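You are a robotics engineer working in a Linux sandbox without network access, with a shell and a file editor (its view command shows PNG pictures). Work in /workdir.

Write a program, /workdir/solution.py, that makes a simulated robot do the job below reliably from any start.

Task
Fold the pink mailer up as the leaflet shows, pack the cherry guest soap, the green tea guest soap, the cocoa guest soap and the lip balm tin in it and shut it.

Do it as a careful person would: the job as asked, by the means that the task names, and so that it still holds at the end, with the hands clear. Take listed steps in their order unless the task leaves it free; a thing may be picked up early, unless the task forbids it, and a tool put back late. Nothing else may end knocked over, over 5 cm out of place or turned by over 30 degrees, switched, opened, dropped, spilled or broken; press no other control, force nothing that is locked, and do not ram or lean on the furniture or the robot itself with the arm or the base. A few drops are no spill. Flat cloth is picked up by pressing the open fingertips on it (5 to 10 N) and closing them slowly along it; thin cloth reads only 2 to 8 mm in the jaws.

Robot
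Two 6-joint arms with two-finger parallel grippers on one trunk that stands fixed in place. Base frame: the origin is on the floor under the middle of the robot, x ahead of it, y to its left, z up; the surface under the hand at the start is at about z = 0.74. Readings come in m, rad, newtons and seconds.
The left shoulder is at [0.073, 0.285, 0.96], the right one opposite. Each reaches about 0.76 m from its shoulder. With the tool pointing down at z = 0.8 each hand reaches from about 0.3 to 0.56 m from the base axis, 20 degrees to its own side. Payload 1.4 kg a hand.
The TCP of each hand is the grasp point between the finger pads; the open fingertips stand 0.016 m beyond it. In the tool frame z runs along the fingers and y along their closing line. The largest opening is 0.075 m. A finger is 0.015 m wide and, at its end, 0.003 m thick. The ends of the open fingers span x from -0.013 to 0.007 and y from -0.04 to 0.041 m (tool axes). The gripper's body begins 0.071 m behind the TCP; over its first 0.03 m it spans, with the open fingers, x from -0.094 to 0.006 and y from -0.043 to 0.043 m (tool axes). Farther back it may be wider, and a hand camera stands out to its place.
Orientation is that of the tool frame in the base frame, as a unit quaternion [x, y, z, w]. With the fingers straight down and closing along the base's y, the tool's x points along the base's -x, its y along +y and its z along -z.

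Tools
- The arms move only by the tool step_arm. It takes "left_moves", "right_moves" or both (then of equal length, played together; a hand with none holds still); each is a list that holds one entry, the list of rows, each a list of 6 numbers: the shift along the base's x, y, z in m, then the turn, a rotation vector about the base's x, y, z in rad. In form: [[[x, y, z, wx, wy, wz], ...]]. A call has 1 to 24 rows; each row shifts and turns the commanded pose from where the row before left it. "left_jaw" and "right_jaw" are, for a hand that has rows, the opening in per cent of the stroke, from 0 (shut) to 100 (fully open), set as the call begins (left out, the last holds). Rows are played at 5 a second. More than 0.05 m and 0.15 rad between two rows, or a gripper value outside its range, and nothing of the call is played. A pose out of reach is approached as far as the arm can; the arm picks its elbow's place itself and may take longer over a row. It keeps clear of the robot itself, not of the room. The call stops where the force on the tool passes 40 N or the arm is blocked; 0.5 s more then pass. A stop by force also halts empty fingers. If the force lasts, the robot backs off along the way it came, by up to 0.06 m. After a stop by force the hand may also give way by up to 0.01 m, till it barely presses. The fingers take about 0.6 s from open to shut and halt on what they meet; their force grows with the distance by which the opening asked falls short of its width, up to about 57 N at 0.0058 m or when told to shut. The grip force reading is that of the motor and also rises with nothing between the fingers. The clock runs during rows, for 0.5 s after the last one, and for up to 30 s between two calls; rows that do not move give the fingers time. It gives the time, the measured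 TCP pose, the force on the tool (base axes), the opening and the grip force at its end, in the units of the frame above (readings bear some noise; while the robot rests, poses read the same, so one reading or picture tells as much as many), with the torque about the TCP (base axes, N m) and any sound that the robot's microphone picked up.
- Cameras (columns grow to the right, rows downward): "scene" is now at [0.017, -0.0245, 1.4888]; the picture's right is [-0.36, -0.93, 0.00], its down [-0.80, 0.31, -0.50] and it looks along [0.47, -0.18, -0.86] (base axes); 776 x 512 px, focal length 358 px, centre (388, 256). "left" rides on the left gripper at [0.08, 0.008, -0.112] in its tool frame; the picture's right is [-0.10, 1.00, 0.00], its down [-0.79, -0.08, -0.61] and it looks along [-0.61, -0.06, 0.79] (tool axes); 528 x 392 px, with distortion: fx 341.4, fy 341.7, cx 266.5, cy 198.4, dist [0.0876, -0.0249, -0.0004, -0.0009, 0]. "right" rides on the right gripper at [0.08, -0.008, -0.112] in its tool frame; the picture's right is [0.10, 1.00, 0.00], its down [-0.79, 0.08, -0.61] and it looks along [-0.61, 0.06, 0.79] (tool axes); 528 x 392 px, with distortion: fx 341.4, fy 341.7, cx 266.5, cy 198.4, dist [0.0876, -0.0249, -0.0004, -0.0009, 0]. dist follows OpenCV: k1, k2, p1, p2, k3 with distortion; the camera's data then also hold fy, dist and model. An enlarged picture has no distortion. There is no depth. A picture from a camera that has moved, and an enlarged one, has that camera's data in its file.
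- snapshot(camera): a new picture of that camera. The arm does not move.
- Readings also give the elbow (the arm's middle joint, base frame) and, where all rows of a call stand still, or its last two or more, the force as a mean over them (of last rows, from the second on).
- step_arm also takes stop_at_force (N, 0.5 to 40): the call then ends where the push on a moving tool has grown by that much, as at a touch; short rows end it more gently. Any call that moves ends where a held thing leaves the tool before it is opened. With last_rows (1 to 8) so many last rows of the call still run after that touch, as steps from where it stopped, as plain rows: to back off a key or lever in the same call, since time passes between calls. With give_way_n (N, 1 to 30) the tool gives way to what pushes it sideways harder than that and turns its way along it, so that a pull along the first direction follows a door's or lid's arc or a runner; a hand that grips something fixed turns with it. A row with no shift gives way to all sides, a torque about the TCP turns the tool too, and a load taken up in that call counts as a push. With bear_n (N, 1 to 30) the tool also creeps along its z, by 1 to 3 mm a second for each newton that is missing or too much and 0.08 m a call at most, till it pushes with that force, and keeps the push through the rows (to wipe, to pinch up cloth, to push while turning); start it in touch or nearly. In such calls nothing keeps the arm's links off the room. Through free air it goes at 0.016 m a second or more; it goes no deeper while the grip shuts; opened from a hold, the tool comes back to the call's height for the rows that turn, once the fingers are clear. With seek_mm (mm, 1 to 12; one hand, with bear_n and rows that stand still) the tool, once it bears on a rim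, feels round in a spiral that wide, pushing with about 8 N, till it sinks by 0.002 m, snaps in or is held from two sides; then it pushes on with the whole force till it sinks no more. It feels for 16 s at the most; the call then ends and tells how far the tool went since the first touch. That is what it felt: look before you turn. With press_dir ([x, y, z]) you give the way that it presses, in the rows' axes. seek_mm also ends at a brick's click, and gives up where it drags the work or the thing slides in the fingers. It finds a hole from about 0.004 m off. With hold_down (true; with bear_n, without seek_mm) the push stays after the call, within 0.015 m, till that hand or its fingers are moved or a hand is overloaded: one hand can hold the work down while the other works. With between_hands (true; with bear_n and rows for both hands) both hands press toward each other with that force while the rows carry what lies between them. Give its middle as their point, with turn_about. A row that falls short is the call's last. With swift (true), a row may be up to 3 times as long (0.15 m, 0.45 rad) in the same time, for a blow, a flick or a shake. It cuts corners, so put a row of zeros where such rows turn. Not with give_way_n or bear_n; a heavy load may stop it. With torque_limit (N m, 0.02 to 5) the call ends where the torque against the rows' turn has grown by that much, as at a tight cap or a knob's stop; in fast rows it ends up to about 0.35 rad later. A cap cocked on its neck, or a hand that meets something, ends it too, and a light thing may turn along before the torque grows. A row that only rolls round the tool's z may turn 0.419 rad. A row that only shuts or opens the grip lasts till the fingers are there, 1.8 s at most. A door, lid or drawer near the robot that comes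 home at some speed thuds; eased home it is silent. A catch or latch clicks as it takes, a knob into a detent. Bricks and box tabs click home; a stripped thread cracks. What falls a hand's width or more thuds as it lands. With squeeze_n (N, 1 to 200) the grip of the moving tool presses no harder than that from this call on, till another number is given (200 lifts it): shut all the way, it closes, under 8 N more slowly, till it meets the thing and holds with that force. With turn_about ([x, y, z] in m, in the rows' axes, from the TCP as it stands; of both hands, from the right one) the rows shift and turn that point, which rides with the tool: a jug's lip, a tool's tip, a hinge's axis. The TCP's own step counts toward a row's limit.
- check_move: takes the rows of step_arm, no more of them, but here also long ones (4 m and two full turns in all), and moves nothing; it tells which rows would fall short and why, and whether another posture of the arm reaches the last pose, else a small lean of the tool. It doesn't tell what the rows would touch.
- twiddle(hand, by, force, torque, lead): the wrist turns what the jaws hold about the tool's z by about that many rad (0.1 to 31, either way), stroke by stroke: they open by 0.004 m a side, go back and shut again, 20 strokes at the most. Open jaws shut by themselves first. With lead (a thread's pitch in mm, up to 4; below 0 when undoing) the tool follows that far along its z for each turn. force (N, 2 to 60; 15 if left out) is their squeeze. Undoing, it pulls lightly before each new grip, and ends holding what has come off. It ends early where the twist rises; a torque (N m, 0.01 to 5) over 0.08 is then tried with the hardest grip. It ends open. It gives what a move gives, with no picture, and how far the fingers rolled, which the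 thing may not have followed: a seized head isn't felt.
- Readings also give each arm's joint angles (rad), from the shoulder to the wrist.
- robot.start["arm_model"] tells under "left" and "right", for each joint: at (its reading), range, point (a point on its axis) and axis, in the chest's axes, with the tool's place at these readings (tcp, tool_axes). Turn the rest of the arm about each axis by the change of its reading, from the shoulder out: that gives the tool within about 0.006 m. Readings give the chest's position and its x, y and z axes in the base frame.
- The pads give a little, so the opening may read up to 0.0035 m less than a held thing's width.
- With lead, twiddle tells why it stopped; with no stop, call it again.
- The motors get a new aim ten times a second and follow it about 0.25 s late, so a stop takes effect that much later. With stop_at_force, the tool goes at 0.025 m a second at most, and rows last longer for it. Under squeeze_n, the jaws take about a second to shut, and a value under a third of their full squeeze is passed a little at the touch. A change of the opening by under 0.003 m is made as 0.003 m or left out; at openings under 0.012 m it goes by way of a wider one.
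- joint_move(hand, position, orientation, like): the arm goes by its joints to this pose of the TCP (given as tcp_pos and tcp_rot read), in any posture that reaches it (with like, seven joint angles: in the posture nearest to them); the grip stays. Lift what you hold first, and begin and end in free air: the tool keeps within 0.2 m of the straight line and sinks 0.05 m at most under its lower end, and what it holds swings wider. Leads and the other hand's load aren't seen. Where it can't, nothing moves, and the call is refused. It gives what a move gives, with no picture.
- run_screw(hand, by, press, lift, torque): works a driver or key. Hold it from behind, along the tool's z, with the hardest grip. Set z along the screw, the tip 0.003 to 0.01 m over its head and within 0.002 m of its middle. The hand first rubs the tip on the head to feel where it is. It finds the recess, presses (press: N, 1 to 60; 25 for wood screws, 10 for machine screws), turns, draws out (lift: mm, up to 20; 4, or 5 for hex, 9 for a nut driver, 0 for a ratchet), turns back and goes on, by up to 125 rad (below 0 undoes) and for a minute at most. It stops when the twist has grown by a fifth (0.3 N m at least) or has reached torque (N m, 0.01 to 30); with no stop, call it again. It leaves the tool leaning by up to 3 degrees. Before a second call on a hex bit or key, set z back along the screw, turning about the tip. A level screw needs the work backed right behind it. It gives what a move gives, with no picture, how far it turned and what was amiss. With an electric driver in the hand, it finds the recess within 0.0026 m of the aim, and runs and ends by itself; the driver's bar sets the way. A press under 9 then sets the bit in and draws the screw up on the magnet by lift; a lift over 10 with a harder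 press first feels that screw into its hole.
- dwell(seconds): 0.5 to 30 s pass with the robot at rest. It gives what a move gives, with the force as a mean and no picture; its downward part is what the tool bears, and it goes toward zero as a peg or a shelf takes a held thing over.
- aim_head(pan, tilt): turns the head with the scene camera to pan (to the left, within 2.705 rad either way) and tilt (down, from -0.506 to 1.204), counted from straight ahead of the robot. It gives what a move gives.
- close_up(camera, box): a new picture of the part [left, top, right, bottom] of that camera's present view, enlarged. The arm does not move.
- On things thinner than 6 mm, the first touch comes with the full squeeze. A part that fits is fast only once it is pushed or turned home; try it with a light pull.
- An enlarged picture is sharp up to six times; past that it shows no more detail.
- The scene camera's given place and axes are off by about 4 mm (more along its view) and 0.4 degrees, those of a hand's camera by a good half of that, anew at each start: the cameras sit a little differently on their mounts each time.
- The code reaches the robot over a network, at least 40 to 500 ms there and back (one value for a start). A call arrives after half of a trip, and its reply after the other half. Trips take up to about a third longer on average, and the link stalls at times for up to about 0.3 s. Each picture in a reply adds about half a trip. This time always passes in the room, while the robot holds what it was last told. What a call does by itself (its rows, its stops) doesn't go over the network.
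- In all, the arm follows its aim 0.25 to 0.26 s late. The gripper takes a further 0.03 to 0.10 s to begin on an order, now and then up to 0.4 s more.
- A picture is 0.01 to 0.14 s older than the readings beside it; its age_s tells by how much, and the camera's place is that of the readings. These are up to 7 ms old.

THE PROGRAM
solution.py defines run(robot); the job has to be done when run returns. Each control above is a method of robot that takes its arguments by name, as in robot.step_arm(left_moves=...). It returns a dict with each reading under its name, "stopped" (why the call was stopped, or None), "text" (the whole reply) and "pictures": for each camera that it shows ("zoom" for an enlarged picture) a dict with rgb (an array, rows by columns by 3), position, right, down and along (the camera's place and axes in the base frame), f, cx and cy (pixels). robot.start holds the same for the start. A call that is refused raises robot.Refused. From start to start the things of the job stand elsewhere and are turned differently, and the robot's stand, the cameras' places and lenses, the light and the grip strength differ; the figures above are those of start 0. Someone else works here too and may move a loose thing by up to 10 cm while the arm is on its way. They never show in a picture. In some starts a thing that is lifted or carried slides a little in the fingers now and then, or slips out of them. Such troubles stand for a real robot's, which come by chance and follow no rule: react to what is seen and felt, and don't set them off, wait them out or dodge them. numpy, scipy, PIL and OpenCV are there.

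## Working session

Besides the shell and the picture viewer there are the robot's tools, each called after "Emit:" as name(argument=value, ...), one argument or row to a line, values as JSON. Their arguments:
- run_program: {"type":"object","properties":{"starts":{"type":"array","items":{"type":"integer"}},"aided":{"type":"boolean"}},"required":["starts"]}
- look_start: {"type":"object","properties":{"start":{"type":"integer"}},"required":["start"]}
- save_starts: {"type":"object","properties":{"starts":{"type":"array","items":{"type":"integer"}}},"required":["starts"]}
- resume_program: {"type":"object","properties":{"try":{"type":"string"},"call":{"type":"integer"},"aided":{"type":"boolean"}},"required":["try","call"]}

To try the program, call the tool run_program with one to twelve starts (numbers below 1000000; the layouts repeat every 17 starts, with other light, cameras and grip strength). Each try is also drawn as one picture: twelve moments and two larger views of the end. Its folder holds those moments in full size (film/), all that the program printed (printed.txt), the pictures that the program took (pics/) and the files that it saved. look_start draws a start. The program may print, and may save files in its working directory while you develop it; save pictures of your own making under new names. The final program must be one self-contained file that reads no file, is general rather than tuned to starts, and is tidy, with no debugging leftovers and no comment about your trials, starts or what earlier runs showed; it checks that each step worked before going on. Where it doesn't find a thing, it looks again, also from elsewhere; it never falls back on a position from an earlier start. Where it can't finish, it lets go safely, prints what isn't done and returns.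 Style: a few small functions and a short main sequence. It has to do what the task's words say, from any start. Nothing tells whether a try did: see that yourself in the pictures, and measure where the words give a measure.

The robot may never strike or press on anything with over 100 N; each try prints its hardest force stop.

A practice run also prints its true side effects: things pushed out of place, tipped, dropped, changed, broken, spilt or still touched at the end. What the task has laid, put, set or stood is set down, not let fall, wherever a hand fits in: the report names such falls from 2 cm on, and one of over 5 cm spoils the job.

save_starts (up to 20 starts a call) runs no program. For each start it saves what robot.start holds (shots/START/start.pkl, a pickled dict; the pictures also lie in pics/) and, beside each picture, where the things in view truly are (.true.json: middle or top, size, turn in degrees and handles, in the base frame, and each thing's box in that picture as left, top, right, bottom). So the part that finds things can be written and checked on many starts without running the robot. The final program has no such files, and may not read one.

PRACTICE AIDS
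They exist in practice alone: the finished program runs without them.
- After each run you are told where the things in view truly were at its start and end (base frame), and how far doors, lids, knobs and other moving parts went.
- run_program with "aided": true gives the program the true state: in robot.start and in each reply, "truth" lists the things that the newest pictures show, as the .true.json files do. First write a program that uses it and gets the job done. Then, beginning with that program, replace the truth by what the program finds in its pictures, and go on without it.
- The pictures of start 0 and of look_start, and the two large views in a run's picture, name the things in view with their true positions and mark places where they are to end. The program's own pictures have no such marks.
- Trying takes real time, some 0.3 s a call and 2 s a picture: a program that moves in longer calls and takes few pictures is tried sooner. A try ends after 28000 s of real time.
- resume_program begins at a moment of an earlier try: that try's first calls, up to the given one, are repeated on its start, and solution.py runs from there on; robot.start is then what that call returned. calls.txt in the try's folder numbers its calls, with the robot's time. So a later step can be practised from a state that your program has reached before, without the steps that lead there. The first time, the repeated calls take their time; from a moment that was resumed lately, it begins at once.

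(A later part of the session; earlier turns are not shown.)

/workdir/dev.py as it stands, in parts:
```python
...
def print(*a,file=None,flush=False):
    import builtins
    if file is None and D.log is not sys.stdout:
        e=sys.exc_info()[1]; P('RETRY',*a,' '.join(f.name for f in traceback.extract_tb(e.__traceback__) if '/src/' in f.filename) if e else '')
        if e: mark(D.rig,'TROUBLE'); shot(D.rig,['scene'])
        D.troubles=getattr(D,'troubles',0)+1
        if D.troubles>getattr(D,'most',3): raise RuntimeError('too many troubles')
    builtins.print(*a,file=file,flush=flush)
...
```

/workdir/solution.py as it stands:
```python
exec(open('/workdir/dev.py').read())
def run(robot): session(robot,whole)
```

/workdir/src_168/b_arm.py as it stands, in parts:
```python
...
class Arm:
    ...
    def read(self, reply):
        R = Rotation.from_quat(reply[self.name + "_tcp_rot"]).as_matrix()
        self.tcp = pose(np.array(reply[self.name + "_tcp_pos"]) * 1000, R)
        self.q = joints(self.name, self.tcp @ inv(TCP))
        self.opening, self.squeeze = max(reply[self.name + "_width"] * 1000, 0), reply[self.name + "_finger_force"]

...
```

```bash
cd /workdir; grep -B9 -A22 RETRY runs/168_start229/log.txt | cut -c1-170; echo ----; grep -B9 -A16 RETRY runs/168_start241/log.txt | cut -c1-170; echo ----; grep -A24 '=== .* lock left' runs/168_start206/log.txt | cut -c1-150; sed -n '/^def lock/,/^def fold_side/p' src/i_sides.py
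```

```text
444 close_box/fold_tuck l[22 -22 185]P[1 -0 -5]w2.0/52 T=84 cherr[432 33 752 -90 0]
445 close_box/fold_tuck l[22 -22 185]P[1 -0 -5]w2.0/52 
446 close_box/fold_tuck l[34 -28 203]P[-0 1 -1]w2.0/52 L=5 T=49 M[394 -17 -8 0] cherr[436 25 752 269 0] green[376 -3 752 256 0] cocoa[414 -70 752 264 0] lip b[362 -70 752
447 let_go/withdraw l[34 -28 203]P[1 -0 -0]w2.0/52 
448 let_go/withdraw l[34 -28 203]P[1 -0 -0]w40.1/0 L=1 T=47
449 let_go/withdraw l[-5 -11 233]P[-3 1 1]w40.1/0 
=== 449 shut_lid left t=727 real=1467
   OFF l [-0.5  2.8 -3.9  2.7 -0.2  0.4]
451 arrive/travel l[38 5 229]P[-2 1 1]w43.0/0 L=4 T=49
RETRY Trouble: the left hand is held up by the other arm. attempt close_box shut_lid arrive travel require
=== 451 TROUBLE t=732 real=1473
453 let_go/withdraw l[39 4 226]P[0 -0 -0]w43.0/0 T=51
454 let_go/withdraw l[38 4 225]P[-1 0 1]w58.0/0 L=6
455 let_go/withdraw l[34 7 229]P[-1 0 1]w58.0/0 L=1 T=47
456 park/travel l[86 60 227]P[2 1 -1]w58.1/1 B=89 L=-4 T=38 M[394 -17 -8 4] cherr[437 26 754 269 4] green[377 -3 758 257 4] cocoa[415 -70 754 264 4] lip b[363 -70 758 181
457 park/travel l[-141 410 190]P[1 -0 1]w58.0/0 L=1 M[394 -17 -8 0] cherr[436 26 752 269 0] green[376 -2 752 257 0] cocoa[415 -69 752 264 0] lip b[362 -69 752 181 0]
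=== 458 take_stock t=743 real=1491
461 track  474/0.81 486/0.83 moved [3 -9 -1] err [ 1.  -2.   0.6] rw84(84) lw85(83) L-3(1) T38(38) 
=== 462 shut_lid right t=749 real=1499
466 track  270/0.86 moved [-0 1 -0] err [ 0.9 -1.4  0.6]  
467 close_box/shut_lid r[54 3 225]P[1 -1 -1]w49.3/0 L=-2 T=69 M[394 -17 -8 3] green[377 -2 756 257 3] lip b[363 -69 756 181 3]
468 close_box/shut_lid r[45 3 199]P[2 -0 -4]w63.2/0 T=93 M[394 -17 -8 0] green[376 -2 752 257 0] lip b[362 -69 752 181 0]
469 close_box/shut_lid r[39 3 172]P[2 -0 -5]w63.2/0 L=3 T=115
470 close_box/shut_lid r[28 2 161]P[1 -0 -2]w50.3/0 L=8 T=123
471 close_box/shut_lid r[15 2 155]P[-0 -0 -2]w40.8/2 B=91 L=14 T=126
472 close_box/shut_lid r[6 2 147]P[0 0 0]w38.2/2 L=22 T=128 STOP stopped in row 3 (right hand): the held thing left the tool; the commanded pose is now the measured one
473 close_box/shut_lid l[-141 355 188]P[0 0 2]w58.0/0 r[3 1 146]P[-0 -0 -4]w38.6/4 
474 close_box/shut_lid r[-15 1 128]P[1 -0 -5]w38.4/2 rw=87 lw=87 L=38 T=124
475 close_box/shut_lid r[-24 3 118]P[0 0 0]w38.1/3 L=48 T=120 STOP stopped in row 2 (right hand): the held thing left the tool; the commanded pose is now the measured one
476 close_box/shut_lid l[-141 356 188]P[0 0 2]w58.0/0 r[-31 3 107]P[2 -0 -4]w38.1/3 lw=88 L=56 T=116
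477 close_box/shut_lid r[-34 2 99]P[0 0 0]w33.0/4 rw=88 L=63 T=123 STOP stopped in row 2 (right hand): the held thing left the tool; the commanded pose is now the measure
478 close_box/shut_lid l[-141 355 189]P[0 0 1]w58.0/0 r[-34 2 98]P[1 -0 -3]w33.0/4 
----
   choose r pack/pack_keys 4.7 5>-73 [24 133 20 4 99]
   choose r pick/pack_keys 4.7 5>-73 [24 133 20 4 99]
   choose r pick/pack_keys 4.4 5>-73 [24 133 20 4 99]
388 pack/pick r[192 411 43]P[0 0 -2]w69.7/0 
389 pack/pick r[189 409 14]P[0 0 -3]w69.7/0 
390 pack/pick r[188 409 11]P[-0 -0 -2]w36.7/14 
391 pack/pick r[182 407 85]P[-0 -1 3]w37.1/0  lip b[467 -503 768 -3 14]
392 arrive/travel r[182 404 88]P[0 0 0]w6.1/0  lip b[467 -500 757 -3 0] STOP stopped in row 1 (right hand): the held thing left the tool; the commanded pose is now the me
398 track  212/0.80 moved [-0 -0 0] err [1.  0.2 0.6]  
RETRY Trouble: the lip balm tin has slipped out. attempt pack_goods pack require
=== 398 TROUBLE t=790 real=1487
401 let_go/withdraw r[-22 55 94]P[-0 0 0] 
402 let_go/withdraw r[-22 56 94]P[-0 -0 0]w40.1/0 
403 let_go/withdraw r[-23 59 161]P[-0 -0 5]w40.1/0 
=== 405 take_stock t=803 real=1497
408 track  304/0.87 moved [-1 -2 -0] err [-0.2 -1.6  0.5] lw3(1) rw3(1) L2(0) T3(-1) 
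=== 410 pack t=809 real=1505
   choose l pack/pack_keys 79964.6 40>-47 [-1350 -49 -191 18 99]
   choose r pack/pack_keys 5.1 5>27 [25 132 20 4 99]
   choose r pick/pack_keys 5.1 5>27 [25 132 20 4 99]
   choose r pick/pack_keys 4.8 5>27 [25 132 20 4 99]
413 pack/pick r[191 407 43]P[-0 0 -1]w70.0/0 
414 pack/pick r[186 408 13]P[-0 0 -1]w70.0/0 
415 pack/pick r[185 408 10]P[-0 0 -1]w37.1/11 
416 pack/pick r[182 408 81]P[-0 0 4]w37.1/11  lip b[463 -500 827 -3 1]
417 arrive/travel r[75 165 265]P[0 -0 0]w37.1/11  lip b[408 -242 1013 74 27]
----
=== 256 lock left t=430 real=849
257 fold_side/lock l[42 100 22]P[-2 2 2]w8.6/20 
258 lock/press l[42 100 22]P[-2 2 1]w8.6/20 lt=69 li=111
259 lock/press l[42 100 22]P[-2 2 1]w8.8/20 lt=70 li=110
260 lock/press l[42 101 22]P[-2 2 -0]w8.8/20 lt=73 li=107
261 lock/press l[44 99 23]P[-2 2 -2]w14.6/0 lt=80 li=99 [click, click]
262 lock/press l[43 99 22]P[-1 2 -3]w14.6/0 lt=84 li=95
263 lock/press l[43 99 22]P[-1 2 -3]w14.6/0 lt=86 li=93
264 fold_side/lock l[45 99 24]P[-1 1 1]w14.8/0 
265 fold_side/clamp_side l[44 100 24]P[-0 0 0]w8.6/59 
266 keep_hold/press_down l[42 102 20]P[-2 1 -8]w8.6/59 
267 let_go/withdraw r[41 99 17]P[-1 0 1]w2.0/59 
268 let_go/withdraw r[41 99 17]P[-0 0 -0]w40.0/0 rfe=85
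269 let_go/withdraw r[37 103 86]P[-1 -0 1]w40.0/0 
=== 269 hold_box left t=475 real=956
   place r [335 -14 3] -> [335 -14 3] 0.9 [24 27 26 99] [24 27 19 99] rim [38]
270 hold_box/press_down l[42 102 20]P[-1 1 -9]w8.6/60 
   OFF r [ 0.6 -1.1 -1.2  0.9  0.4  2. ]
272 view_from/travel r[-67 91 156]P[0 -0 -0]w40.0/0 F=85
   RENEW r view_from/travel [ 0.  -0.2 -2.   1.4  0.1  1.4] [-0.  -0.2 -0.8  0.8 -0.1  0.4] 
276 track  349/0.93 moved [-0 0 0] err [ 0.1 -0.1 -0.6]  
=== 276 raise_flap right t=485 real=978
279 track  342/0.80 moved [1 -1 0] err [ 0.7 -0.8 -0.5]  
280 fold_side/raise_flap l[43 106 23]P[4 -3 -9]w8.6/60  M[332 -17 3 12]
281 fold_side/raise_flap r[-16 197 29]P[0 -1 -0] 
def lock(hand):
    """The palm presses on the top of the lightly squeezed wall until its tabs hook, and then, with open fingers, clicks them home."""
    rig = hand.rig
    squeeze_wall(hand)
    rest = hand.posture(pose(np.minimum(hand.place()[:3, 3], [45, 199, 25]), rot(Y, -2) @ hand.place()[:3, :3]))

    def lag(down, up):
        return hand.leaning(rest, (up - down) * Z, PALM, np.cross(hand.tip()[:3, :3] @ -PALM, up * Z), 0.24) - rest

    def press(hard, **options):
        hand.go(*rest + lag(12, 2) + np.outer(PULSE, hard - lag(12, 2)), step=45, turn=0.14, **options)

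    for count, effort in enumerate((1, 1, 1.1, 1.2, 1.3, 1.3, 1.3)):
        if count:
            squeeze_lightly(hand)
        hand.go(rest + lag(12, 2), step=4, turn=0.03, rest=2)
        for load in ((25, 6), (35, 10), (42, 15)):
            press(effort * lag(*load))
        press(effort * lag(24, 0), jaw=15, squeeze_n=200)
        for _ in range(2 * ("click" in rig.heard)):
            press(1.3 * lag(24, 0))
        hand.go(rest)
        if "click" in rig.heard:
            break
    hand.locked = True
    hand.expect(outer=90, top=88, inner=92, front_ear=90, back_ear=90, front=88, back=88)


def clamp_side(hand):
    hand.go(jaw=0, rest=2, squeeze_n=200)
    require(7 < hand.opening < 11, f"the {hand.name} hand does not hold its wall")
    keep_hold(hand)


def take_side(hand):
    k = straddle(42, 82, 24, 34)
    arrive(hand, backed(k, up=75))
    hand.do(k, keep=0.5, step=15)
    clamp_side(hand)


def fold_side(hand):
```

```bash
cd /workdir; cat src/k_lid.py; grep -h '^LEFT' runs/168_*/log.txt | cut -c1-330
```

```text
TUCK_GRIPS = grid([283], [-25, 0, 25], range(170, 241, 10), [1, -1])
TUCK_GRIPS = pinch(TUCK_GRIPS[:, :2], *TUCK_GRIPS[:, 2:].T)
TUCK_FOLD = [dict(tuck=tuck, lid=lid) for tuck, lid in ((8, 0), (35, 2), (60, 3), (85, 3))]


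def hold_tuck(hand, states):
    """Takes the tuck from above and presses the box down through the upright lid."""
    if hand.held != "tuck":
        take(hand, "tuck", TUCK_GRIPS, states)
    hand.bear(carry(hand, -9 * Z, **states[0]))
    hand.expect(**states[0])


def fold_wing(hand):
    """Overfolds a wing so far that it stays just short of square, and will rub on the side wall."""
    for last in (142, 151, 160):
        first = hand.angle("wing")
        push_round(hand, "wing", [(angle, 189, 91.4 + out, push, off, 0) for angle, out, push, off in (
            (first, 44, 0, 10), (first + 22, 44, 2.5, 0), (max(55, first + 30), 44, 2.5, 0), (max(88, first + 40), 44, 2.5, 0),
            (122, 42, 2, 0), (last, 40, 2, 0))], 4)
        inspect(hand, wing=20)
        if hand.angle("wing") > 77:
            return
    raise Trouble(f"the {hand.name} wing does not stay in")


def fold_tuck(hand):
    """Bends the tuck forward and holds it so that its crease sets."""
    hand.bearing = None
    hand.do(*[carry(hand, [1.5, 0, -6], -130 * Y, 32 * Z, **state) for state in TUCK_FOLD[1:]], step=20, rest=12)
    hand.do(carry(hand, tuck=50, lid=0), step=20)
    hand.expect(tuck=50, lid=0)
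    let_go(hand)


def vee(lid, tuck, pitch, along, more, down):
    """One finger behind the lid and one on the tuck, this far along it: they squeeze the two to a wedge and carry it."""
    def way(angle):
        return rot(-Y, angle) @ Z

    top, out = np.array([64, 0, 64.8]) + 123.7 * way(lid), along * way(lid + tuck) + 1.5 * way(lid + tuck - 90)
    across = way(90 + pitch)
    jaw = max((out @ way(lid + 90) + 1.5) / (across @ way(lid + 90)), out @ across + 1.5) + more
    return key(top + out - across * jaw / 2, tilt(-90, pitch), [-0.3 * down * (lid > 5), 0, -down], jaw=jaw, lid=lid, tuck=tuck)


def closing_keys(lid=0, tuck=0):
    """The tuck is bent back just enough for its edge to pass inside the front wall: its spring is what keeps the lid shut."""
    return [vee(max(a, lid), max(b, tuck), *row) for a, b, *row in (
        (0, 52, 18, 42, 14, 0), (0, 90, 16, 42, 18, 2), (3, 118, 14, 44, 18, 4), (7, 122, 16, 44, 8, 3), (16, 124, 20, 44, 0, 3),
        (28, 124, 20, 44, 0, 3), (40, 124, 22, 42, 0, 3), (52, 124, 26, 38, 0, 3), (60, 124, 28, 32, 0, 3), (67, 116, 28, 26, 0, 3),
        (75, 112, 20, 22, 0, 3))]


def pressing_keys():
    return [key((u, 0, z), tilt(-90, 8), -down * Z, 30 * Y, jaw=60, lid=85, tuck=92)
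            for u, z, down in ((-30, 95, 0), (-36, 80, 3), (-36, 66, 6), (-36, 66, 14))]


def shut_lid(hand):
    """Leads the lid down, unless the tuck is in already, and holds it shut while its crease sets."""
    lid = hand.angle("lid")
    keys = (closing_keys(lid, hand.angle("tuck")) if lid < 70 else []) + pressing_keys()
    arrive(hand, backed(keys[0], 22)._replace(jaw=42))
    for k in keys:
        hand.do(k, jaw=k.jaw, step=12, rest=35 if k is keys[-1] else 1, squeeze_n=200)
    hand.expect(lid=88, tuck=90, wing=90)
    hand.mate.expect(wing=90)
    hand.withdraw(up=70)
    inspect(hand, 2 * (X + Y), lid=20)
    require(hand.angle("lid") > 84, "the lid does not stay shut")


def lid_cost(hand):
    return worry(np.min([hand.room(hand.posture(k.T), k.jaw, mates=()) for k in closing_keys()], 0))


def end_jobs(closer):
    """What both hands do at the folded box, and what this one does to shut it."""
    def at_tuck(hand, state, v, heading):
        return hand, Key(hand.panel("tuck", **state) @ pinch((283, v), heading, -1), ZERO, ZERO, ZERO, 3, {})

    return [(hand, key((29, 44, z), tilt(-90, 20, 0))) for hand in (closer, closer.mate) for z in (8, 100)] + \
           [at_tuck(closer, state, 0, 195) for state in TUCK_FOLD[::3]] + [at_tuck(closer.mate, TUCK_FOLD[0], 25, 225)] + \
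           [(closer, k) for k in closing_keys()[::3]]


def close_box(rig):
    closer = min(rig.hands.values(), key=lid_cost)
    for hand in (closer, closer.mate):
        if hand.angle("wing") < 75 and hand.angle("lid") < 30:
            if hand.held:
                let_go(hand)
            hand.park()
            hold_tuck(hand.mate, TUCK_FOLD if hand.mate is closer else TUCK_FOLD[:1])
            fold_wing(hand)
    if closer.mate.held:
        let_go(closer.mate)
    closer.mate.park()
    if closer.angle("tuck") < 35 and closer.angle("lid") < 30:
        hold_tuck(closer, TUCK_FOLD)
        fold_tuck(closer)
    shut_lid(closer)
LEFT [] {'right_back_ear': 90, 'left_outer': 90, 'left_top': 87, 'left_inner': 93, 'left_front_ear': 90, 'right_outer': 90, 'back': 91, 'right_wing': 89, 'right_top': 90, 'left_back_ear': 90, 'right_inner': 89, 'lid': 91, 'right_front_ear': 90, 'front': 89, 'left_wing': 89, 'tuck': 89}
LEFT [] {'left_front_ear': 90, 'left_outer': 90, 'left_top': 90, 'left_inner': 90, 'right_front_ear': 90, 'front': 89, 'left_back_ear': 90, 'right_outer': 90, 'right_top': 90, 'right_inner': 90, 'right_back_ear': 90, 'back': 91, 'left_wing': 89, 'lid': 91, 'tuck': 89, 'right_wing': 89}
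LEFT [] {'right_inner': 89, 'right_top': 90, 'right_back_ear': 90, 'right_outer': 90, 'right_wing': 89, 'front': 89, 'right_front_ear': 90, 'left_front_ear': 90, 'back': 91, 'left_inner': 89, 'left_top': 91, 'left_outer': 90, 'left_back_ear': 90, 'lid': 91, 'left_wing': 89, 'tuck': 89}
LEFT [] {'front': 89, 'left_front_ear': 90, 'left_outer': 90, 'left_top': 91, 'right_outer': 90, 'left_inner': 88, 'right_top': 92, 'right_back_ear': 90, 'right_inner': 87, 'back': 91, 'right_wing': 89, 'left_back_ear': 90, 'right_front_ear': 90, 'lid': 91, 'left_wing': 89, 'tuck': 89}
LEFT [] {'right_outer': 90, 'right_front_ear': 90, 'right_top': 90, 'right_inner': 89, 'front': 89, 'right_back_ear': 90, 'left_front_ear': 90, 'back': 91, 'left_outer': 90, 'right_wing': 89, 'left_top': 91, 'left_back_ear': 90, 'left_inner': 88, 'left_wing': 89, 'lid': 91, 'tuck': 89}
LEFT [] {'left_inner': 89, 'left_top': 90, 'left_outer': 90, 'left_front_ear': 90, 'left_back_ear': 90, 'right_front_ear': 90, 'front': 89, 'left_wing': 89, 'back': 91, 'right_outer': 90, 'right_top': 91, 'right_inner': 88, 'lid': 91, 'right_back_ear': 90, 'right_wing': 89, 'tuck': 89}
LEFT [] {'right_front_ear': 90, 'left_front_ear': 90, 'front': 89, 'right_outer': 90, 'right_top': 90, 'right_inner': 90, 'left_outer': 90, 'left_top': 90, 'left_inner': 90, 'right_back_ear': 90, 'back': 91, 'left_back_ear': 90, 'right_wing': 89, 'lid': 91, 'left_wing': 89, 'tuck': 89}
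LEFT [] {'left_inner': 90, 'left_top': 89, 'left_front_ear': 90, 'left_outer': 90, 'right_front_ear': 90, 'front': 89, 'left_back_ear': 90, 'right_outer': 90, 'right_top': 90, 'right_inner': 89, 'left_wing': 89, 'back': 91, 'lid': 91, 'right_back_ear': 90, 'right_wing': 89, 'tuck': 89}
LEFT [] {'right_inner': 90, 'right_front_ear': 90, 'right_top': 90, 'right_outer': 90, 'left_inner': 89, 'front': 89, 'right_back_ear': 90, 'back': 91, 'left_front_ear': 90, 'left_outer': 90, 'left_top': 91, 'left_back_ear': 90, 'left_wing': 89, 'right_wing': 89, 'lid': 91, 'tuck': 89}
LEFT [] {'left_outer': 90, 'left_front_ear': 90, 'left_top': 90, 'right_outer': 90, 'right_top': 90, 'left_inner': 89, 'right_inner': 89, 'front': 89, 'left_back_ear': 90, 'right_back_ear': 90, 'right_front_ear': 90, 'back': 91, 'right_wing': 89, 'left_wing': 89, 'lid': 91, 'tuck': 89}
LEFT [] {'left_front_ear': 90, 'right_front_ear': 90, 'right_top': 90, 'left_top': 90, 'right_inner': 90, 'left_inner': 90, 'right_outer': 90, 'left_outer': 90, 'front': 89, 'right_back_ear': 90, 'back': 91, 'right_wing': 89, 'left_back_ear': 90, 'left_wing': 89, 'lid': 91, 'tuck': 89}
LEFT [] {'left_inner': 89, 'left_front_ear': 90, 'left_top': 91, 'left_outer': 90, 'front': 89, 'left_back_ear': 90, 'right_front_ear': 90, 'right_outer': 90, 'right_top': 90, 'right_inner': 89, 'back': 91, 'right_back_ear': 90, 'left_wing': 89, 'right_wing': 89, 'lid': 91, 'tuck': 89}
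```

```bash
cd /workdir; cat build.sh; bash build.sh; wc solution.py; awk '{ if (length($0)>m) m=length($0) } END {print "longest line", m}' solution.py; python3 -m pyflakes solution.py 2>&1 | head; grep -nE 'open\(|pickle|truth|print\(|imwrite|\bstart [0-9]|trial|earlier|TODO|debug' solution.py | cut -c1-160; cat src/a_math.py src/c_card.py; sed -n '1,34p;66,89p;124,165p' src/i_sides.py; sed -n '/^def fold_side/,$p' src/i_sides.py
```

```text
# builds the self-contained program
cat src/*.py > solution.py && python3 -m py_compile solution.py && wc solution.py
 1928 12620 93947 solution.py
 1928 12620 93947 solution.py
longest line 143
python3.13: No module named pyflakes
1891:            print(f"The {hand.name} hand is not clear: {trouble}.")
1917:            print(f"Trouble: {trouble}.")
1928:    print("Not done: " + ", ".join(what for _, what in steps) + "." if steps else "The mailer is folded, packed and shut.")
"""Folds the flat mailer into a box, packs the three soaps and the tin in it, and shuts it.

Lengths are in mm, the creases' angles in degrees, joint angles in rad. The mailer's frame has its origin in the middle of
its floor, u toward the lid, v to the left and z up. Every step looks or feels whether it has worked and raises Trouble if
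not; it is then taken up again from what is seen.
"""
import re
from collections import namedtuple

import cv2
import numpy as np
from scipy.optimize import least_squares
from scipy.sparse import coo_matrix, csgraph
from scipy.spatial import KDTree
from scipy.spatial.transform import Rotation

X, Y, Z = np.eye(3)
ZERO = np.zeros(3)
SIDE = {"left": 1, "right": -1}
OTHER = {"left": "right", "right": "left"}
TABLE = 740.0


def spin(v):
    return cv2.Rodrigues(np.asarray(v, float))[0]


def rot(axis, degrees):
    return spin(np.asarray(axis, float) / np.linalg.norm(axis) * np.radians(degrees))


def turns(axis, angle):
    """Rotation matrices about a coordinate axis, for an array of angles in rad."""
    R = np.zeros(np.shape(angle) + (3, 3))
    i, j = (axis + 1) % 3, (axis + 2) % 3
    R[..., axis, axis] = 1
    R[..., i, i] = R[..., j, j] = np.cos(angle)
    R[..., j, i] = np.sin(angle)
    R[..., i, j] = -R[..., j, i]
    return R


def pose(p, R=np.eye(3)):
    T = np.zeros(np.broadcast_shapes(np.shape(p)[:-1], np.shape(R)[:-2]) + (4, 4))
    T[..., :3, :3], T[..., :3, 3], T[..., 3, 3] = R, p, 1
    return T


def inv(T):
    return pose(-T[:3, :3].T @ T[:3, 3], T[:3, :3].T)


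def apply(T, p):
    shift = T[..., None, :3, 3] if T.ndim > 2 else T[:3, 3]
    return np.asarray(p, float) @ np.swapaxes(T[..., :3, :3], -1, -2) + shift


def about(point, R):
    """The turn R about a point."""
    return pose(point - R @ np.asarray(point, float), R)


def gap(A, B):
    """The shift and the rotation vector that lead from one pose to another."""
    return np.r_[B[:3, 3] - A[:3, 3], Rotation.from_matrix(B[:3, :3] @ A[:3, :3].T).as_rotvec()]


def norm(v):
    return np.linalg.norm(v, axis=-1)


def unit(v):
    return v / np.maximum(norm(v), 1e-9)[..., None]


def nudge(x):
    """The pose for a shift and a rotation vector."""
    return pose(x[:3], spin(x[3:6]))


def slide(x, y, degrees):
    """Poses for shifts along the table and turns about the vertical."""
    return pose(np.stack(np.broadcast_arrays(x, y, 0.0), -1), turns(2, np.radians(degrees)))


def grid(*axes):
    return np.stack(np.meshgrid(*axes, indexing="ij"), -1).reshape(-1, len(axes))


def between(A, B, count):
    """So many poses on the straight way from A, the last of them B."""
    d = gap(A, B)
    return np.array([pose(A[:3, 3] + f * d[:3], spin(f * d[3:]) @ A[:3, :3]) for f in np.linspace(0, 1, count + 1)[1:]])


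def azimuth(v):
    return np.degrees(np.arctan2(v[..., 1], v[..., 0]))


def ramp(x, low, high):
    return np.clip((x - low) / (high - low), 0, 1)


class Trouble(Exception):
    pass


def require(condition, complaint):
    if not condition:
        raise Trouble(complaint)


# The mailer as a flat drawing: x toward the lid, y to the left, from the middle of its floor.
# A panel is given by its parent, a point on its crease, the axis about which it folds up, and its outline.
CARD = 3.0
EAR = [(67.3, 100), (67.3, 156.8), (70.5, 160), (109.8, 160), (122.7, 137), (125.5, 100)]
PANELS = {
    "base": (None, None, None, [(-64, -103.2), (-64, 103.2), (64, 103.2), (64, -103.2)]),
    "front": ("base", (-64, 0), Y, [(-64, -101.3), (-127, -101.3), (-127, -10.3), (-121.5, -9), (-118, -5.5), (-116.5, 0),
                                    (-118, 5.5), (-121.5, 9), (-127, 10.3), (-127, 101.3), (-64, 101.3)]),
    "back": ("base", (64, 0), -Y, [(64, -101.3), (64, 101.3), (127.3, 101.3), (127.3, -101.3)]),
    "lid": ("back", (127.3, 0), -Y, [(127.3, -93.7), (127.3, 93.7), (252, 93.7), (252, -93.7)]),
    "tuck": ("lid", (251, 0), -Y, [(251, -88.3), (251, 88.3), (288, 88.3), (296, 86.7), (303, 82), (307.8, 75), (309.5, 67),
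                                   (309.5, -67), (307.8, -75), (303, -82), (296, -86.7), (288, -88.3)]),
}
for _h, _s in SIDE.items():
    for _name, _parent, _v, _shape in (
            ("front_ear", "front", 99.8, [(-u, v) for u, v in EAR]),
            ("back_ear", "back", 99.8, EAR),
            ("outer", "base", 103.2, [(-64.2, 103.2), (-65.3, 110), (-65.3, 167.6), (65.3, 167.6), (65.3, 110), (64.2, 103.2)]),
            ("top", _h + "_outer", 166.4, [(-61.3, 166.4), (-61.2, 173.1), (61.2, 173.1), (61.3, 166.4)]),
            ("inner", _h + "_top", 173.1, [(-61.2, 173.1), (-58.2, 234.5), (58.2, 234.5), (61.2, 173.1)]),
            ("wing", "lid", 91.4, [(129.8, 91.4), (131, 102), (135.5, 111), (143, 120), (153, 129), (166, 138), (182, 147),
                                   (226.2, 147), (246, 91.4)])):
        PANELS[f"{_h}_{_name}"] = (_parent, (0, _s * _v), _s * X, [(u, _s * v) for u, v in _shape])


def frames(M, angles):
    """Where each panel's part of the flat drawing lies, with the creases at these angles and the floor at M;
    but for a lift of the floor, a swing about its back crease and a roll about a side crease."""
    lift, swing, roll = (angles.get(name, 0.0) for name in ("lift", "swing", "roll"))
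    M = M @ pose(lift * Z) @ about([64, 0, CARD / 2], rot(Y, swing)) @ about([0, -103 * np.sign(roll), 0], rot(X, roll))
    out = {}
    for name, (parent, at, axis, _) in PANELS.items():
        out[name] = out[parent] @ about([*at, CARD / 2], rot(axis, angles.get(name, 0.0))) if parent else M
    return out


def hull(outline, tolerance):
    return cv2.approxPolyDP(cv2.convexHull(np.float32(outline), clockwise=False), tolerance, True)[:, 0].astype(float)


def prism(outline, low, high, tolerance=2.0):
    """The bounding planes (rows of normal and offset) of a convex prism: at least eight sides, then its two faces."""
    corners = hull(outline, tolerance)
    d = np.roll(corners, -1, 0) - corners
    n = np.c_[d[:, 1], -d[:, 0]] / norm(d)[:, None]
    sides = np.c_[n, np.zeros(len(n)), -(n @ np.array(outline).T).max(1)]
    return np.r_[sides[np.arange(max(len(n), 8)) % len(n)], [[0, 0, -1, low], [0, 0, 1, -high]]]


PRISMS = {name: prism(panel[3], 0, CARD) for name, panel in PANELS.items()}


def solid_gap(centres, radii, planes):
    """The least distance between the spheres and the prisms."""
    planes = np.float32(planes).transpose(1, 0, 2)
    d = planes[..., :3] @ np.float32(centres).reshape(-1, 3).T + planes[..., 3:]
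    d = np.hypot(np.maximum(d[:8].max(0), 0), np.maximum(d[8:].max(0), 0)).min(0)
    return (d.reshape(centres.shape[:-1]) - radii).min(-1)


FRONT_GRIPS = grid([-100], [30, 45], [-45, -35, -25, -15], [1, -1])
FRONT_GRIPS = pinch(FRONT_GRIPS[:, :2], *FRONT_GRIPS[:, 2:].T)
# A hard push swells and fades within one call, as an arm that ends a call far behind its command counts as blocked.
PULSE = np.minimum(1, np.minimum(np.arange(1, 25) / 6, np.arange(23, -1, -1) / 4))
PROP = key((-35, 100, 65), tilt(0, 54), ZERO, PALM, jaw=50)


def flap_keys():
    """The shut fingers slide in under the side flap, stand its outer wall up, and climb to its inner wall."""
    return [key((u, v, z), tilt(0, pitch, lean), [0, -push, 0]) for u, v, z, pitch, lean, push in (
        (-15, 252, 42, 8, 52, 0), (-15, 195, 32, 8, 52, 0), (-15, 168, 32, 10, 52, 1), (-12, 146, 41, 12, 55, 1.5),
        (-5, 128, 54, 20, 57, 1.5), (5, 106, 53, 28, 48, 2), (12, 110, 100, 42, 12, 1))]


def straddle(u, v, z, jaw, pitch=50, lean=0, force=ZERO):
    """Fingers on either side of the side wall, the inner fingertip at u, v, z."""
    return key((u, v, z), tilt(0, pitch, lean), force, [0, -jaw / 2, 0], jaw=jaw)


def roll_keys():
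    return [straddle(u, v, z, 75, 48, 0, [0, -inward, -down]) for u, v, z, inward, down in (
        (20, 92, 103, 3, 1), (22, 74, 90, 2, 3), (26, 64, 80, 1, 4), (33, 59, 65, -0.3, 3), (40, 60, 52, -1, 2))]


def close_keys(again=False):
    """The inner finger leads the inner wall down. On a second go it first leans over that wall, and the outer one props."""
    direct = [(65, 38, 66, 0), (68, 31, 56, 0), (72, 26, 44, 0), (78, 23, 33, 0)]
    leaning = [(42, 92, 75, 36), (50, 88, 62, 36), (57, 68, 54, 26), (60, 52, 50, 20), (64, 40, 46, 20), (69, 31, 41, 17),
               (74, 26, 35, 12), (79, 23, 29, 6)]
    return [straddle(42, v, z, jaw, 50, lean) for v, z, jaw, lean in (leaning if again else direct) + [(95, 22, 8, 0)]]


def keep_hold(hand):
    """The hand has clamped a side of the box, and holds it from now on."""
    hand.held, hand.grip = "base", hand.place()
    press_down(hand)


def stand_lid(hand):
    """Pushes the lid until the back wall is seen to stand just short of square; returns the key that leads away from it."""
    rig = hand.rig
    inspect(hand, back=10)
    outside, behind, upright, clear = behind_lid(
        hand, 2, [((200, 100), 0, 12, {}), ((215, 92), 0.8, 0, dict(back=85)), ((215, 106), 0, 25, dict(back=86))])
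    arrive(hand, outside)
    hand.do(behind, upright, step=20, rest=1)
    hand.expect(back=84, lid=3)
    for _ in range(6):
        track(rig, [look(rig, hand), overview(rig)], {"back": 5})
        short = 88 - hand.angle("back")
        if abs(short) < 1.3:
            break
        hand.do(upright._replace(T=about([64, 0, 0], rot(-Y, short)) @ hand.place(), force=ZERO), keep=1, step=6, rest=1)
    return clear


def regain_flap(hand):
    """Brings the outer finger behind a side that was rolled before and has sprung back."""
    outside = straddle(35, 105, 84, 75, 50, 36)
    arrive(hand, backed(outside, up=45))
    hand.do(outside, step=12)


def roll_over(hand):
    """Rolls the inner wall over the ears and down."""
    for k in roll_keys():
        hand.do(k, keep=0.6 * (k.T[2, 3] < 70), step=10)
    require(hand.place()[2, 3] < 70, f"the {hand.name} inner wall does not roll over")
    hand.expect(outer=52, top=55, inner=57)


def close_wall(hand, again):
    """Brings the fingers together round the double wall; tells whether they get there without jamming on its edge."""
    *keys, last = close_keys(again)
    for k in keys:
        hand.do(k, keep=0.5 if again else 1, jaw=k.jaw, step=8, squeeze_n=200)
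        if hand.opening > max(k.jaw + 4, 46) and hand.squeeze > 30:
            hand.go(hand.q, jaw=75, rest=1)
            return False
    hand.do(last, keep=0.5, jaw=last.jaw, step=6, rest=4)
    return True


def squeeze_wall(hand):
    """Waits until the fingers have drawn the tabs over the floor to their slots; where these stick, it takes the wall anew."""
    for count in range(1, 9):
        if hand.opening > 11 and count % 3:
            hand.go(hand.q, rest=5)
        elif hand.opening > 11:
            hand.go(jaw=hand.opening + 10, rest=2)
            hand.do(backed(close_keys()[-1], up=-3), step=6)
            hand.go(jaw=6, rest=5)
    require(8.2 < hand.opening <= 11, f"the {hand.name} wall does not close")


def squeeze_lightly(hand):
    """Holds the double wall just shut, since a firm squeeze keeps the tabs from sliding into their slots."""
    force = 5
def fold_side(hand):
    """Folds one side while the other hand holds the box; then this hand holds it."""
    hold_box(hand.mate, side_jobs)
    hand.rig.heard = ""
    again = hand.angle("top") >= 25
    if again:
        regain_flap(hand)
    else:
        fold_ears(hand)
        raise_flap(hand)
        roll_over(hand)
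    require(close_wall(hand, again) or close_wall(hand, True), f"the {hand.name} inner wall jams")
    lock(hand)
    clamp_side(hand)
    let_go(hand.mate)
```

```bash
cd /workdir; python3 - <<'E'
import ast,re,collections
s=open('solution.py').read(); t=ast.parse(s)
names=collections.Counter(re.findall(r'[A-Za-z_]\w*',s))
for n in ast.walk(t):
    if isinstance(n,(ast.FunctionDef,ast.ClassDef)) and names[n.name]<2: print('unused',n.name)
    if isinstance(n,ast.FunctionDef):
        used={x.id for x in ast.walk(n) if isinstance(x,ast.Name) and isinstance(x.ctx,ast.Load)}
        st={x.id for x in ast.walk(n) if isinstance(x,ast.Name) and isinstance(x.ctx,ast.Store)}|{a.arg for a in n.args.args}
        if st-used-{'_','self'}: print(n.name,'unused locals',st-used-{'_','self'})
for n in t.body:
    if isinstance(n,ast.Assign):
        for x in ast.walk(n):
            if isinstance(x,ast.Name) and isinstance(x.ctx,ast.Store) and names[x.id]<2: print('unused const',x.id)
f=[(n.end_lineno-n.lineno+1,n.name) for n in ast.walk(t) if isinstance(n,ast.FunctionDef)]; print(len(f),sorted(f)[-6:])
E
grep -n 'MAILER\b' solution.py | head -0; head -c 0 solution.py; md5sum solution.py; cp solution.py solution_169.py
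```

```text
unused run
200 [(20, 'fit'), (23, 'match'), (23, 'survey'), (26, 'lock'), (30, 'route'), (31, 'raise_back_wall')]
8b1983e63f6b63ad486c4316377ecbee  solution.py
```

Emit:
run_program(
  starts=[243,244,245,246,247,248,249,250,251,252,253,254],
)

```text
start 243: the program ran to its end; ended at 828 s after 516 calls; force stops 0; side effects: none; picture: runs/169_start243/film.png
truly, at the start (base frame, m): pink mailer middle [0.294, -0.122, 0.741], turned -90.0 degrees; cherry guest soap middle [0.338, 0.173, 0.757], turned 7.0 degrees; pink mailer inside top [0.298, -0.122, 0.743], turned -90.0 degrees; green tea guest soap middle [0.326, 0.273, 0.757], turned 7.0 degrees; cocoa guest soap middle [0.441, -0.498, 0.757], turned 71.0 degrees; lip balm tin middle [0.346, -0.466, 0.757], turned 71.0 degrees; pink mailer left wall top middle [0.295, 0.048, 0.741], turned to 0.0 degrees (shut 90.0, open 0.0); pink mailer left outer wall middle [0.294, 0.013, 0.741], turned to 0.0 degrees (shut 90.0, open 0.0); pink mailer left inner wall middle [0.295, 0.082, 0.741], turned to 0.0 degrees (shut 90.0, open 0.0); pink mailer left front ear middle [0.2, 0.007, 0.741], turned to -0.0 degrees (shut 90.0, open 0.0); pink mailer left back ear middle [0.389, 0.006, 0.741], turned to 0.0 degrees (shut 90.0, open 0.0); pink mailer front wall middle [0.198, -0.121, 0.741], turned to 0.0 degrees (shut 90.0, open 0.0); pink mailer back wall middle [0.389, -0.122, 0.741], turned to -0.0 degrees (shut 90.0, open 0.0); order board middle [0.332, 0.223, 0.744], turned 7.0 degrees; pink mailer left lid wing middle [0.485, -0.007, 0.741], turned to 0.0 degrees (shut 90.0, open 0.0); sample board middle [0.394, -0.482, 0.744], turned 71.0 degrees
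truly, at the end (base frame, m): pink mailer middle [0.39, -0.062, 0.741], turned -107.0 degrees; cherry guest soap middle [0.434, -0.023, 0.752], turned -13.0 degrees; pink mailer inside top [0.394, -0.063, 0.743], turned -107.0 degrees; green tea guest soap middle [0.371, -0.052, 0.752], turned -18.0 degrees; sample board middle [0.394, -0.482, 0.744], turned 71.0 degrees; order board middle [0.332, 0.223, 0.744], turned 7.0 degrees; pink mailer right wall top middle [0.362, -0.158, 0.805], turned to 89.2 degrees (shut 90.0, open 0.0); pink mailer right outer wall middle [0.361, -0.161, 0.773], turned to 89.6 degrees (shut 90.0, open 0.0); pink mailer right back ear middle [0.395, -0.168, 0.771], turned to 89.6 degrees (shut 90.0, open 0.0); pink mailer right lid wing middle [0.364, -0.15, 0.779], turned to 89.1 degrees (shut 90.0, open 0.0); pink mailer right front ear middle [0.328, -0.148, 0.772], turned to 89.6 degrees (shut 90.0, open 0.0); pink mailer left wall top middle [0.419, 0.034, 0.805], turned to 89.6 degrees (shut 90.0, open 0.0); pink mailer left outer wall middle [0.42, 0.037, 0.773], turned to 89.6 degrees (shut 90.0, open 0.0); pink mailer left inner wall middle [0.418, 0.031, 0.774], turned to 89.7 degrees (shut 90.0, open 0.0); pink mailer lid middle [0.391, -0.062, 0.802], turned to 90.9 degrees (shut 90.0, open 0.0); pink mailer left lid wing middle [0.416, 0.027, 0.779], turned to 89.1 degrees (shut 90.0, open 0.0)
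truly, parts that move: pink mailer left wall top turns from 90 (shut) to 0 (open) degrees: 0 at the start, -0.3 to 91.5 on the way, 89.6 at the end; pink mailer left outer wall turns from 90 (shut) to 0 (open) degrees: 0 at the start, 0 to 90.4 on the way, 89.6 at the end; pink mailer left inner wall turns from 90 (shut) to 0 (open) degrees: 0 at the start, -0.4 to 110.9 on the way, 89.7 at the end; pink mailer left front ear turns from 90 (shut) to 0 (open) degrees: -0 at the start, -0 to 152.2 on the way, 89.6 at the end; pink mailer left back ear turns from 90 (shut) to 0 (open) degrees: 0 at the start, -0.9 to 158.9 on the way, 89.6 at the end; pink mailer front wall turns from 90 (shut) to 0 (open) degrees: 0 at the start, 0 to 89.8 on the way, 89.2 at the end; pink mailer back wall turns from 90 (shut) to 0 (open) degrees: -0 at the start, -0 to 137.9 on the way, 91.2 at the end; pink mailer left lid wing turns from 90 (shut) to 0 (open) degrees: 0 at the start, 0 to 147.9 on the way, 89.1 at the end
The mailer is folded, packed and shut.

start 244: the program ran to its end; ended at 834 s after 484 calls; force stops 0; side effects: none; picture: runs/169_start244/film.png
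truly, at the start (base frame, m): pink mailer middle [0.466, -0.187, 0.741], turned -92.0 degrees; cherry guest soap middle [0.435, 0.124, 0.757], turned -90.0 degrees; pink mailer inside top [0.47, -0.187, 0.743], turned -92.0 degrees; green tea guest soap middle [0.535, 0.124, 0.757], turned -90.0 degrees; cocoa guest soap middle [0.421, -0.5, 0.757], turned -90.0 degrees; lip balm tin middle [0.521, -0.5, 0.757], turned -90.0 degrees; sample board middle [0.471, -0.5, 0.744], turned -90.0 degrees; pink mailer right front ear middle [0.367, -0.312, 0.741], turned to -0.0 degrees (shut 90.0, open 0.0); order board middle [0.485, 0.124, 0.744], turned -90.0 degrees; pink mailer right inner wall middle [0.458, -0.391, 0.741], turned to 0.0 degrees (shut 90.0, open 0.0); pink mailer right wall top middle [0.46, -0.356, 0.741], turned to 0.0 degrees (shut 90.0, open 0.0); pink mailer right outer wall middle [0.461, -0.322, 0.741], turned to 0.0 degrees (shut 90.0, open 0.0)
truly, at the end (base frame, m): cherry guest soap middle [0.435, -0.043, 0.752], turned 169.0 degrees; green tea guest soap middle [0.38, -0.075, 0.752], turned 170.0 degrees; pink mailer right wall top middle [0.384, -0.188, 0.805], turned to 89.6 degrees (shut 90.0, open 0.0); pink mailer right outer wall middle [0.383, -0.191, 0.773], turned to 89.6 degrees (shut 90.0, open 0.0); sample board middle [0.471, -0.5, 0.744], turned -90.0 degrees; pink mailer right lid wing middle [0.385, -0.18, 0.779], turned to 89.1 degrees (shut 90.0, open 0.0); order board middle [0.485, 0.124, 0.744], turned -90.0 degrees; pink mailer left wall top middle [0.417, 0.01, 0.805], turned to 90.4 degrees (shut 90.0, open 0.0); pink mailer left outer wall middle [0.418, 0.013, 0.773], turned to 89.6 degrees (shut 90.0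, open 0.0); pink mailer front wall middle [0.337, -0.078, 0.773], turned to 89.2 degrees (shut 90.0, open 0.0); pink mailer tuck flap middle [0.34, -0.079, 0.772], turned to 88.7 degrees (shut 90.0, open 0.0); pink mailer lid middle [0.401, -0.089, 0.802], turned to 90.9 degrees (shut 90.0, open 0.0); pink mailer left inner wall middle [0.417, 0.006, 0.773], turned to 89.0 degrees (shut 90.0, open 0.0); pink mailer left lid wing middle [0.416, 0.002, 0.779], turned to 89.1 degrees (shut 90.0, open 0.0); pink mailer left back ear middle [0.451, 0.004, 0.771], turned to 89.6 degrees (shut 90.0, open 0.0); pink mailer back wall middle [0.463, -0.099, 0.773], turned to 91.2 degrees (shut 90.0, open 0.0)
truly, parts that move: pink mailer right front ear turns from 90 (shut) to 0 (open) degrees: -0 at the start, -0 to 160.5 on the way, 89.6 at the end; pink mailer right inner wall turns from 90 (shut) to 0 (open) degrees: 0 at the start, -3 to 109.3 on the way, 89.7 at the end; pink mailer right wall top turns from 90 (shut) to 0 (open) degrees: 0 at the start, -3.3 to 98.3 on the way, 89.6 at the end; pink mailer right outer wall turns from 90 (shut) to 0 (open) degrees: 0 at the start, 0 to 90.4 on the way, 89.6 at the end; pink mailer left inner wall turns from 90 (shut) to 0 (open) degrees: 0 at the start, -1.4 to 109.8 on the way, 89 at the end; pink mailer front wall turns from 90 (shut) to 0 (open) degrees: 0 at the start, 0 to 90 on the way, 89.2 at the end; pink mailer right back ear turns from 90 (shut) to 0 (open) degrees: 0 at the start, -5.8 to 163.1 on the way, 89.6 at the end; pink mailer back wall turns from 90 (shut) to 0 (open) degrees: -0 at the start, -0 to 138.4 on the way, 91.2 at the end
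The mailer is folded, packed and shut.

start 245: the program ran to its end; ended at 745 s after 470 calls; force stops 0; side effects: none; picture: runs/169_start245/film.png
truly, at the start (base frame, m): pink mailer middle [0.3, -0.036, 0.741], turned -110.0 degrees; cherry guest soap middle [0.339, 0.345, 0.757], turned -121.0 degrees; pink mailer inside top [0.304, -0.038, 0.743], turned -110.0 degrees; green tea guest soap middle [0.425, 0.295, 0.757], turned -121.0 degrees; cocoa guest soap middle [0.401, -0.391, 0.757], turned 77.0 degrees; lip balm tin middle [0.303, -0.369, 0.757], turned 77.0 degrees; pink mailer right back ear middle [0.345, -0.189, 0.741], turned to 0.0 degrees (shut 90.0, open 0.0); pink mailer right wall top middle [0.243, -0.196, 0.741], turned to 0.0 degrees (shut 90.0, open 0.0); pink mailer right outer wall middle [0.255, -0.163, 0.741], turned to 0.0 degrees (shut 90.0, open 0.0); pink mailer right inner wall middle [0.231, -0.228, 0.741], turned to 0.0 degrees (shut 90.0, open 0.0); pink mailer left front ear middle [0.255, 0.117, 0.741], turned to -0.0 degrees (shut 90.0, open 0.0); pink mailer right lid wing middle [0.441, -0.209, 0.741], turned to 0.0 degrees (shut 90.0, open 0.0); pink mailer left outer wall middle [0.346, 0.091, 0.741], turned to 0.0 degrees (shut 90.0, open 0.0); pink mailer left wall top middle [0.358, 0.124, 0.741], turned to 0.0 degrees (shut 90.0, open 0.0); pink mailer back wall middle [0.39, -0.069, 0.741], turned to -0.0 degrees (shut 90.0, open 0.0); pink mailer front wall middle [0.211, -0.004, 0.741], turned to 0.0 degrees (shut 90.0, open 0.0)
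truly, at the end (base frame, m): pink mailer middle [0.388, -0.058, 0.741], turned -101.0 degrees; cherry guest soap middle [0.427, -0.016, 0.752], turned 170.0 degrees; pink mailer inside top [0.392, -0.058, 0.743], turned -101.0 degrees; green tea guest soap middle [0.374, -0.041, 0.752], turned 163.0 degrees; order board middle [0.382, 0.32, 0.744], turned -120.0 degrees; sample board middle [0.352, -0.38, 0.744], turned 77.0 degrees; pink mailer right wall top middle [0.369, -0.156, 0.804], turned to 93.8 degrees (shut 90.0, open 0.0); pink mailer right front ear middle [0.334, -0.149, 0.772], turned to 89.6 degrees (shut 90.0, open 0.0); pink mailer right outer wall middle [0.368, -0.159, 0.773], turned to 89.6 degrees (shut 90.0, open 0.0); pink mailer right inner wall middle [0.369, -0.152, 0.773], turned to 85.5 degrees (shut 90.0, open 0.0); pink mailer right lid wing middle [0.37, -0.148, 0.779], turned to 89.0 degrees (shut 90.0, open 0.0); pink mailer right back ear middle [0.403, -0.163, 0.771], turned to 89.6 degrees (shut 90.0, open 0.0); pink mailer left front ear middle [0.373, 0.048, 0.772], turned to 89.6 degrees (shut 90.0, open 0.0); pink mailer left wall top middle [0.408, 0.041, 0.804], turned to 90.7 degrees (shut 90.0, open 0.0); pink mailer left outer wall middle [0.409, 0.044, 0.773], turned to 89.6 degrees (shut 90.0, open 0.0); pink mailer left inner wall middle [0.407, 0.037, 0.773], turned to 88.7 degrees (shut 90.0, open 0.0)
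truly, parts that move: pink mailer right back ear turns from 90 (shut) to 0 (open) degrees: 0 at the start, -5.3 to 159.8 on the way, 89.6 at the end; pink mailer right wall top turns from 90 (shut) to 0 (open) degrees: 0 at the start, -3.4 to 98.6 on the way, 93.8 at the end; pink mailer right outer wall turns from 90 (shut) to 0 (open) degrees: 0 at the start, 0 to 90.4 on the way, 89.6 at the end; pink mailer right inner wall turns from 90 (shut) to 0 (open) degrees: 0 at the start, -3.8 to 105.9 on the way, 85.5 at the end; pink mailer left front ear turns from 90 (shut) to 0 (open) degrees: -0 at the start, -0 to 152 on the way, 89.6 at the end; pink mailer right lid wing turns from 90 (shut) to 0 (open) degrees: 0 at the start, 0 to 139.9 on the way, 89 at the end; pink mailer left outer wall turns from 90 (shut) to 0 (open) degrees: 0 at the start, 0 to 90.4 on the way, 89.6 at the end; pink mailer left wall top turns from 90 (shut) to 0 (open) degrees: 0 at the start, 0 to 98.4 on the way, 90.7 at the end
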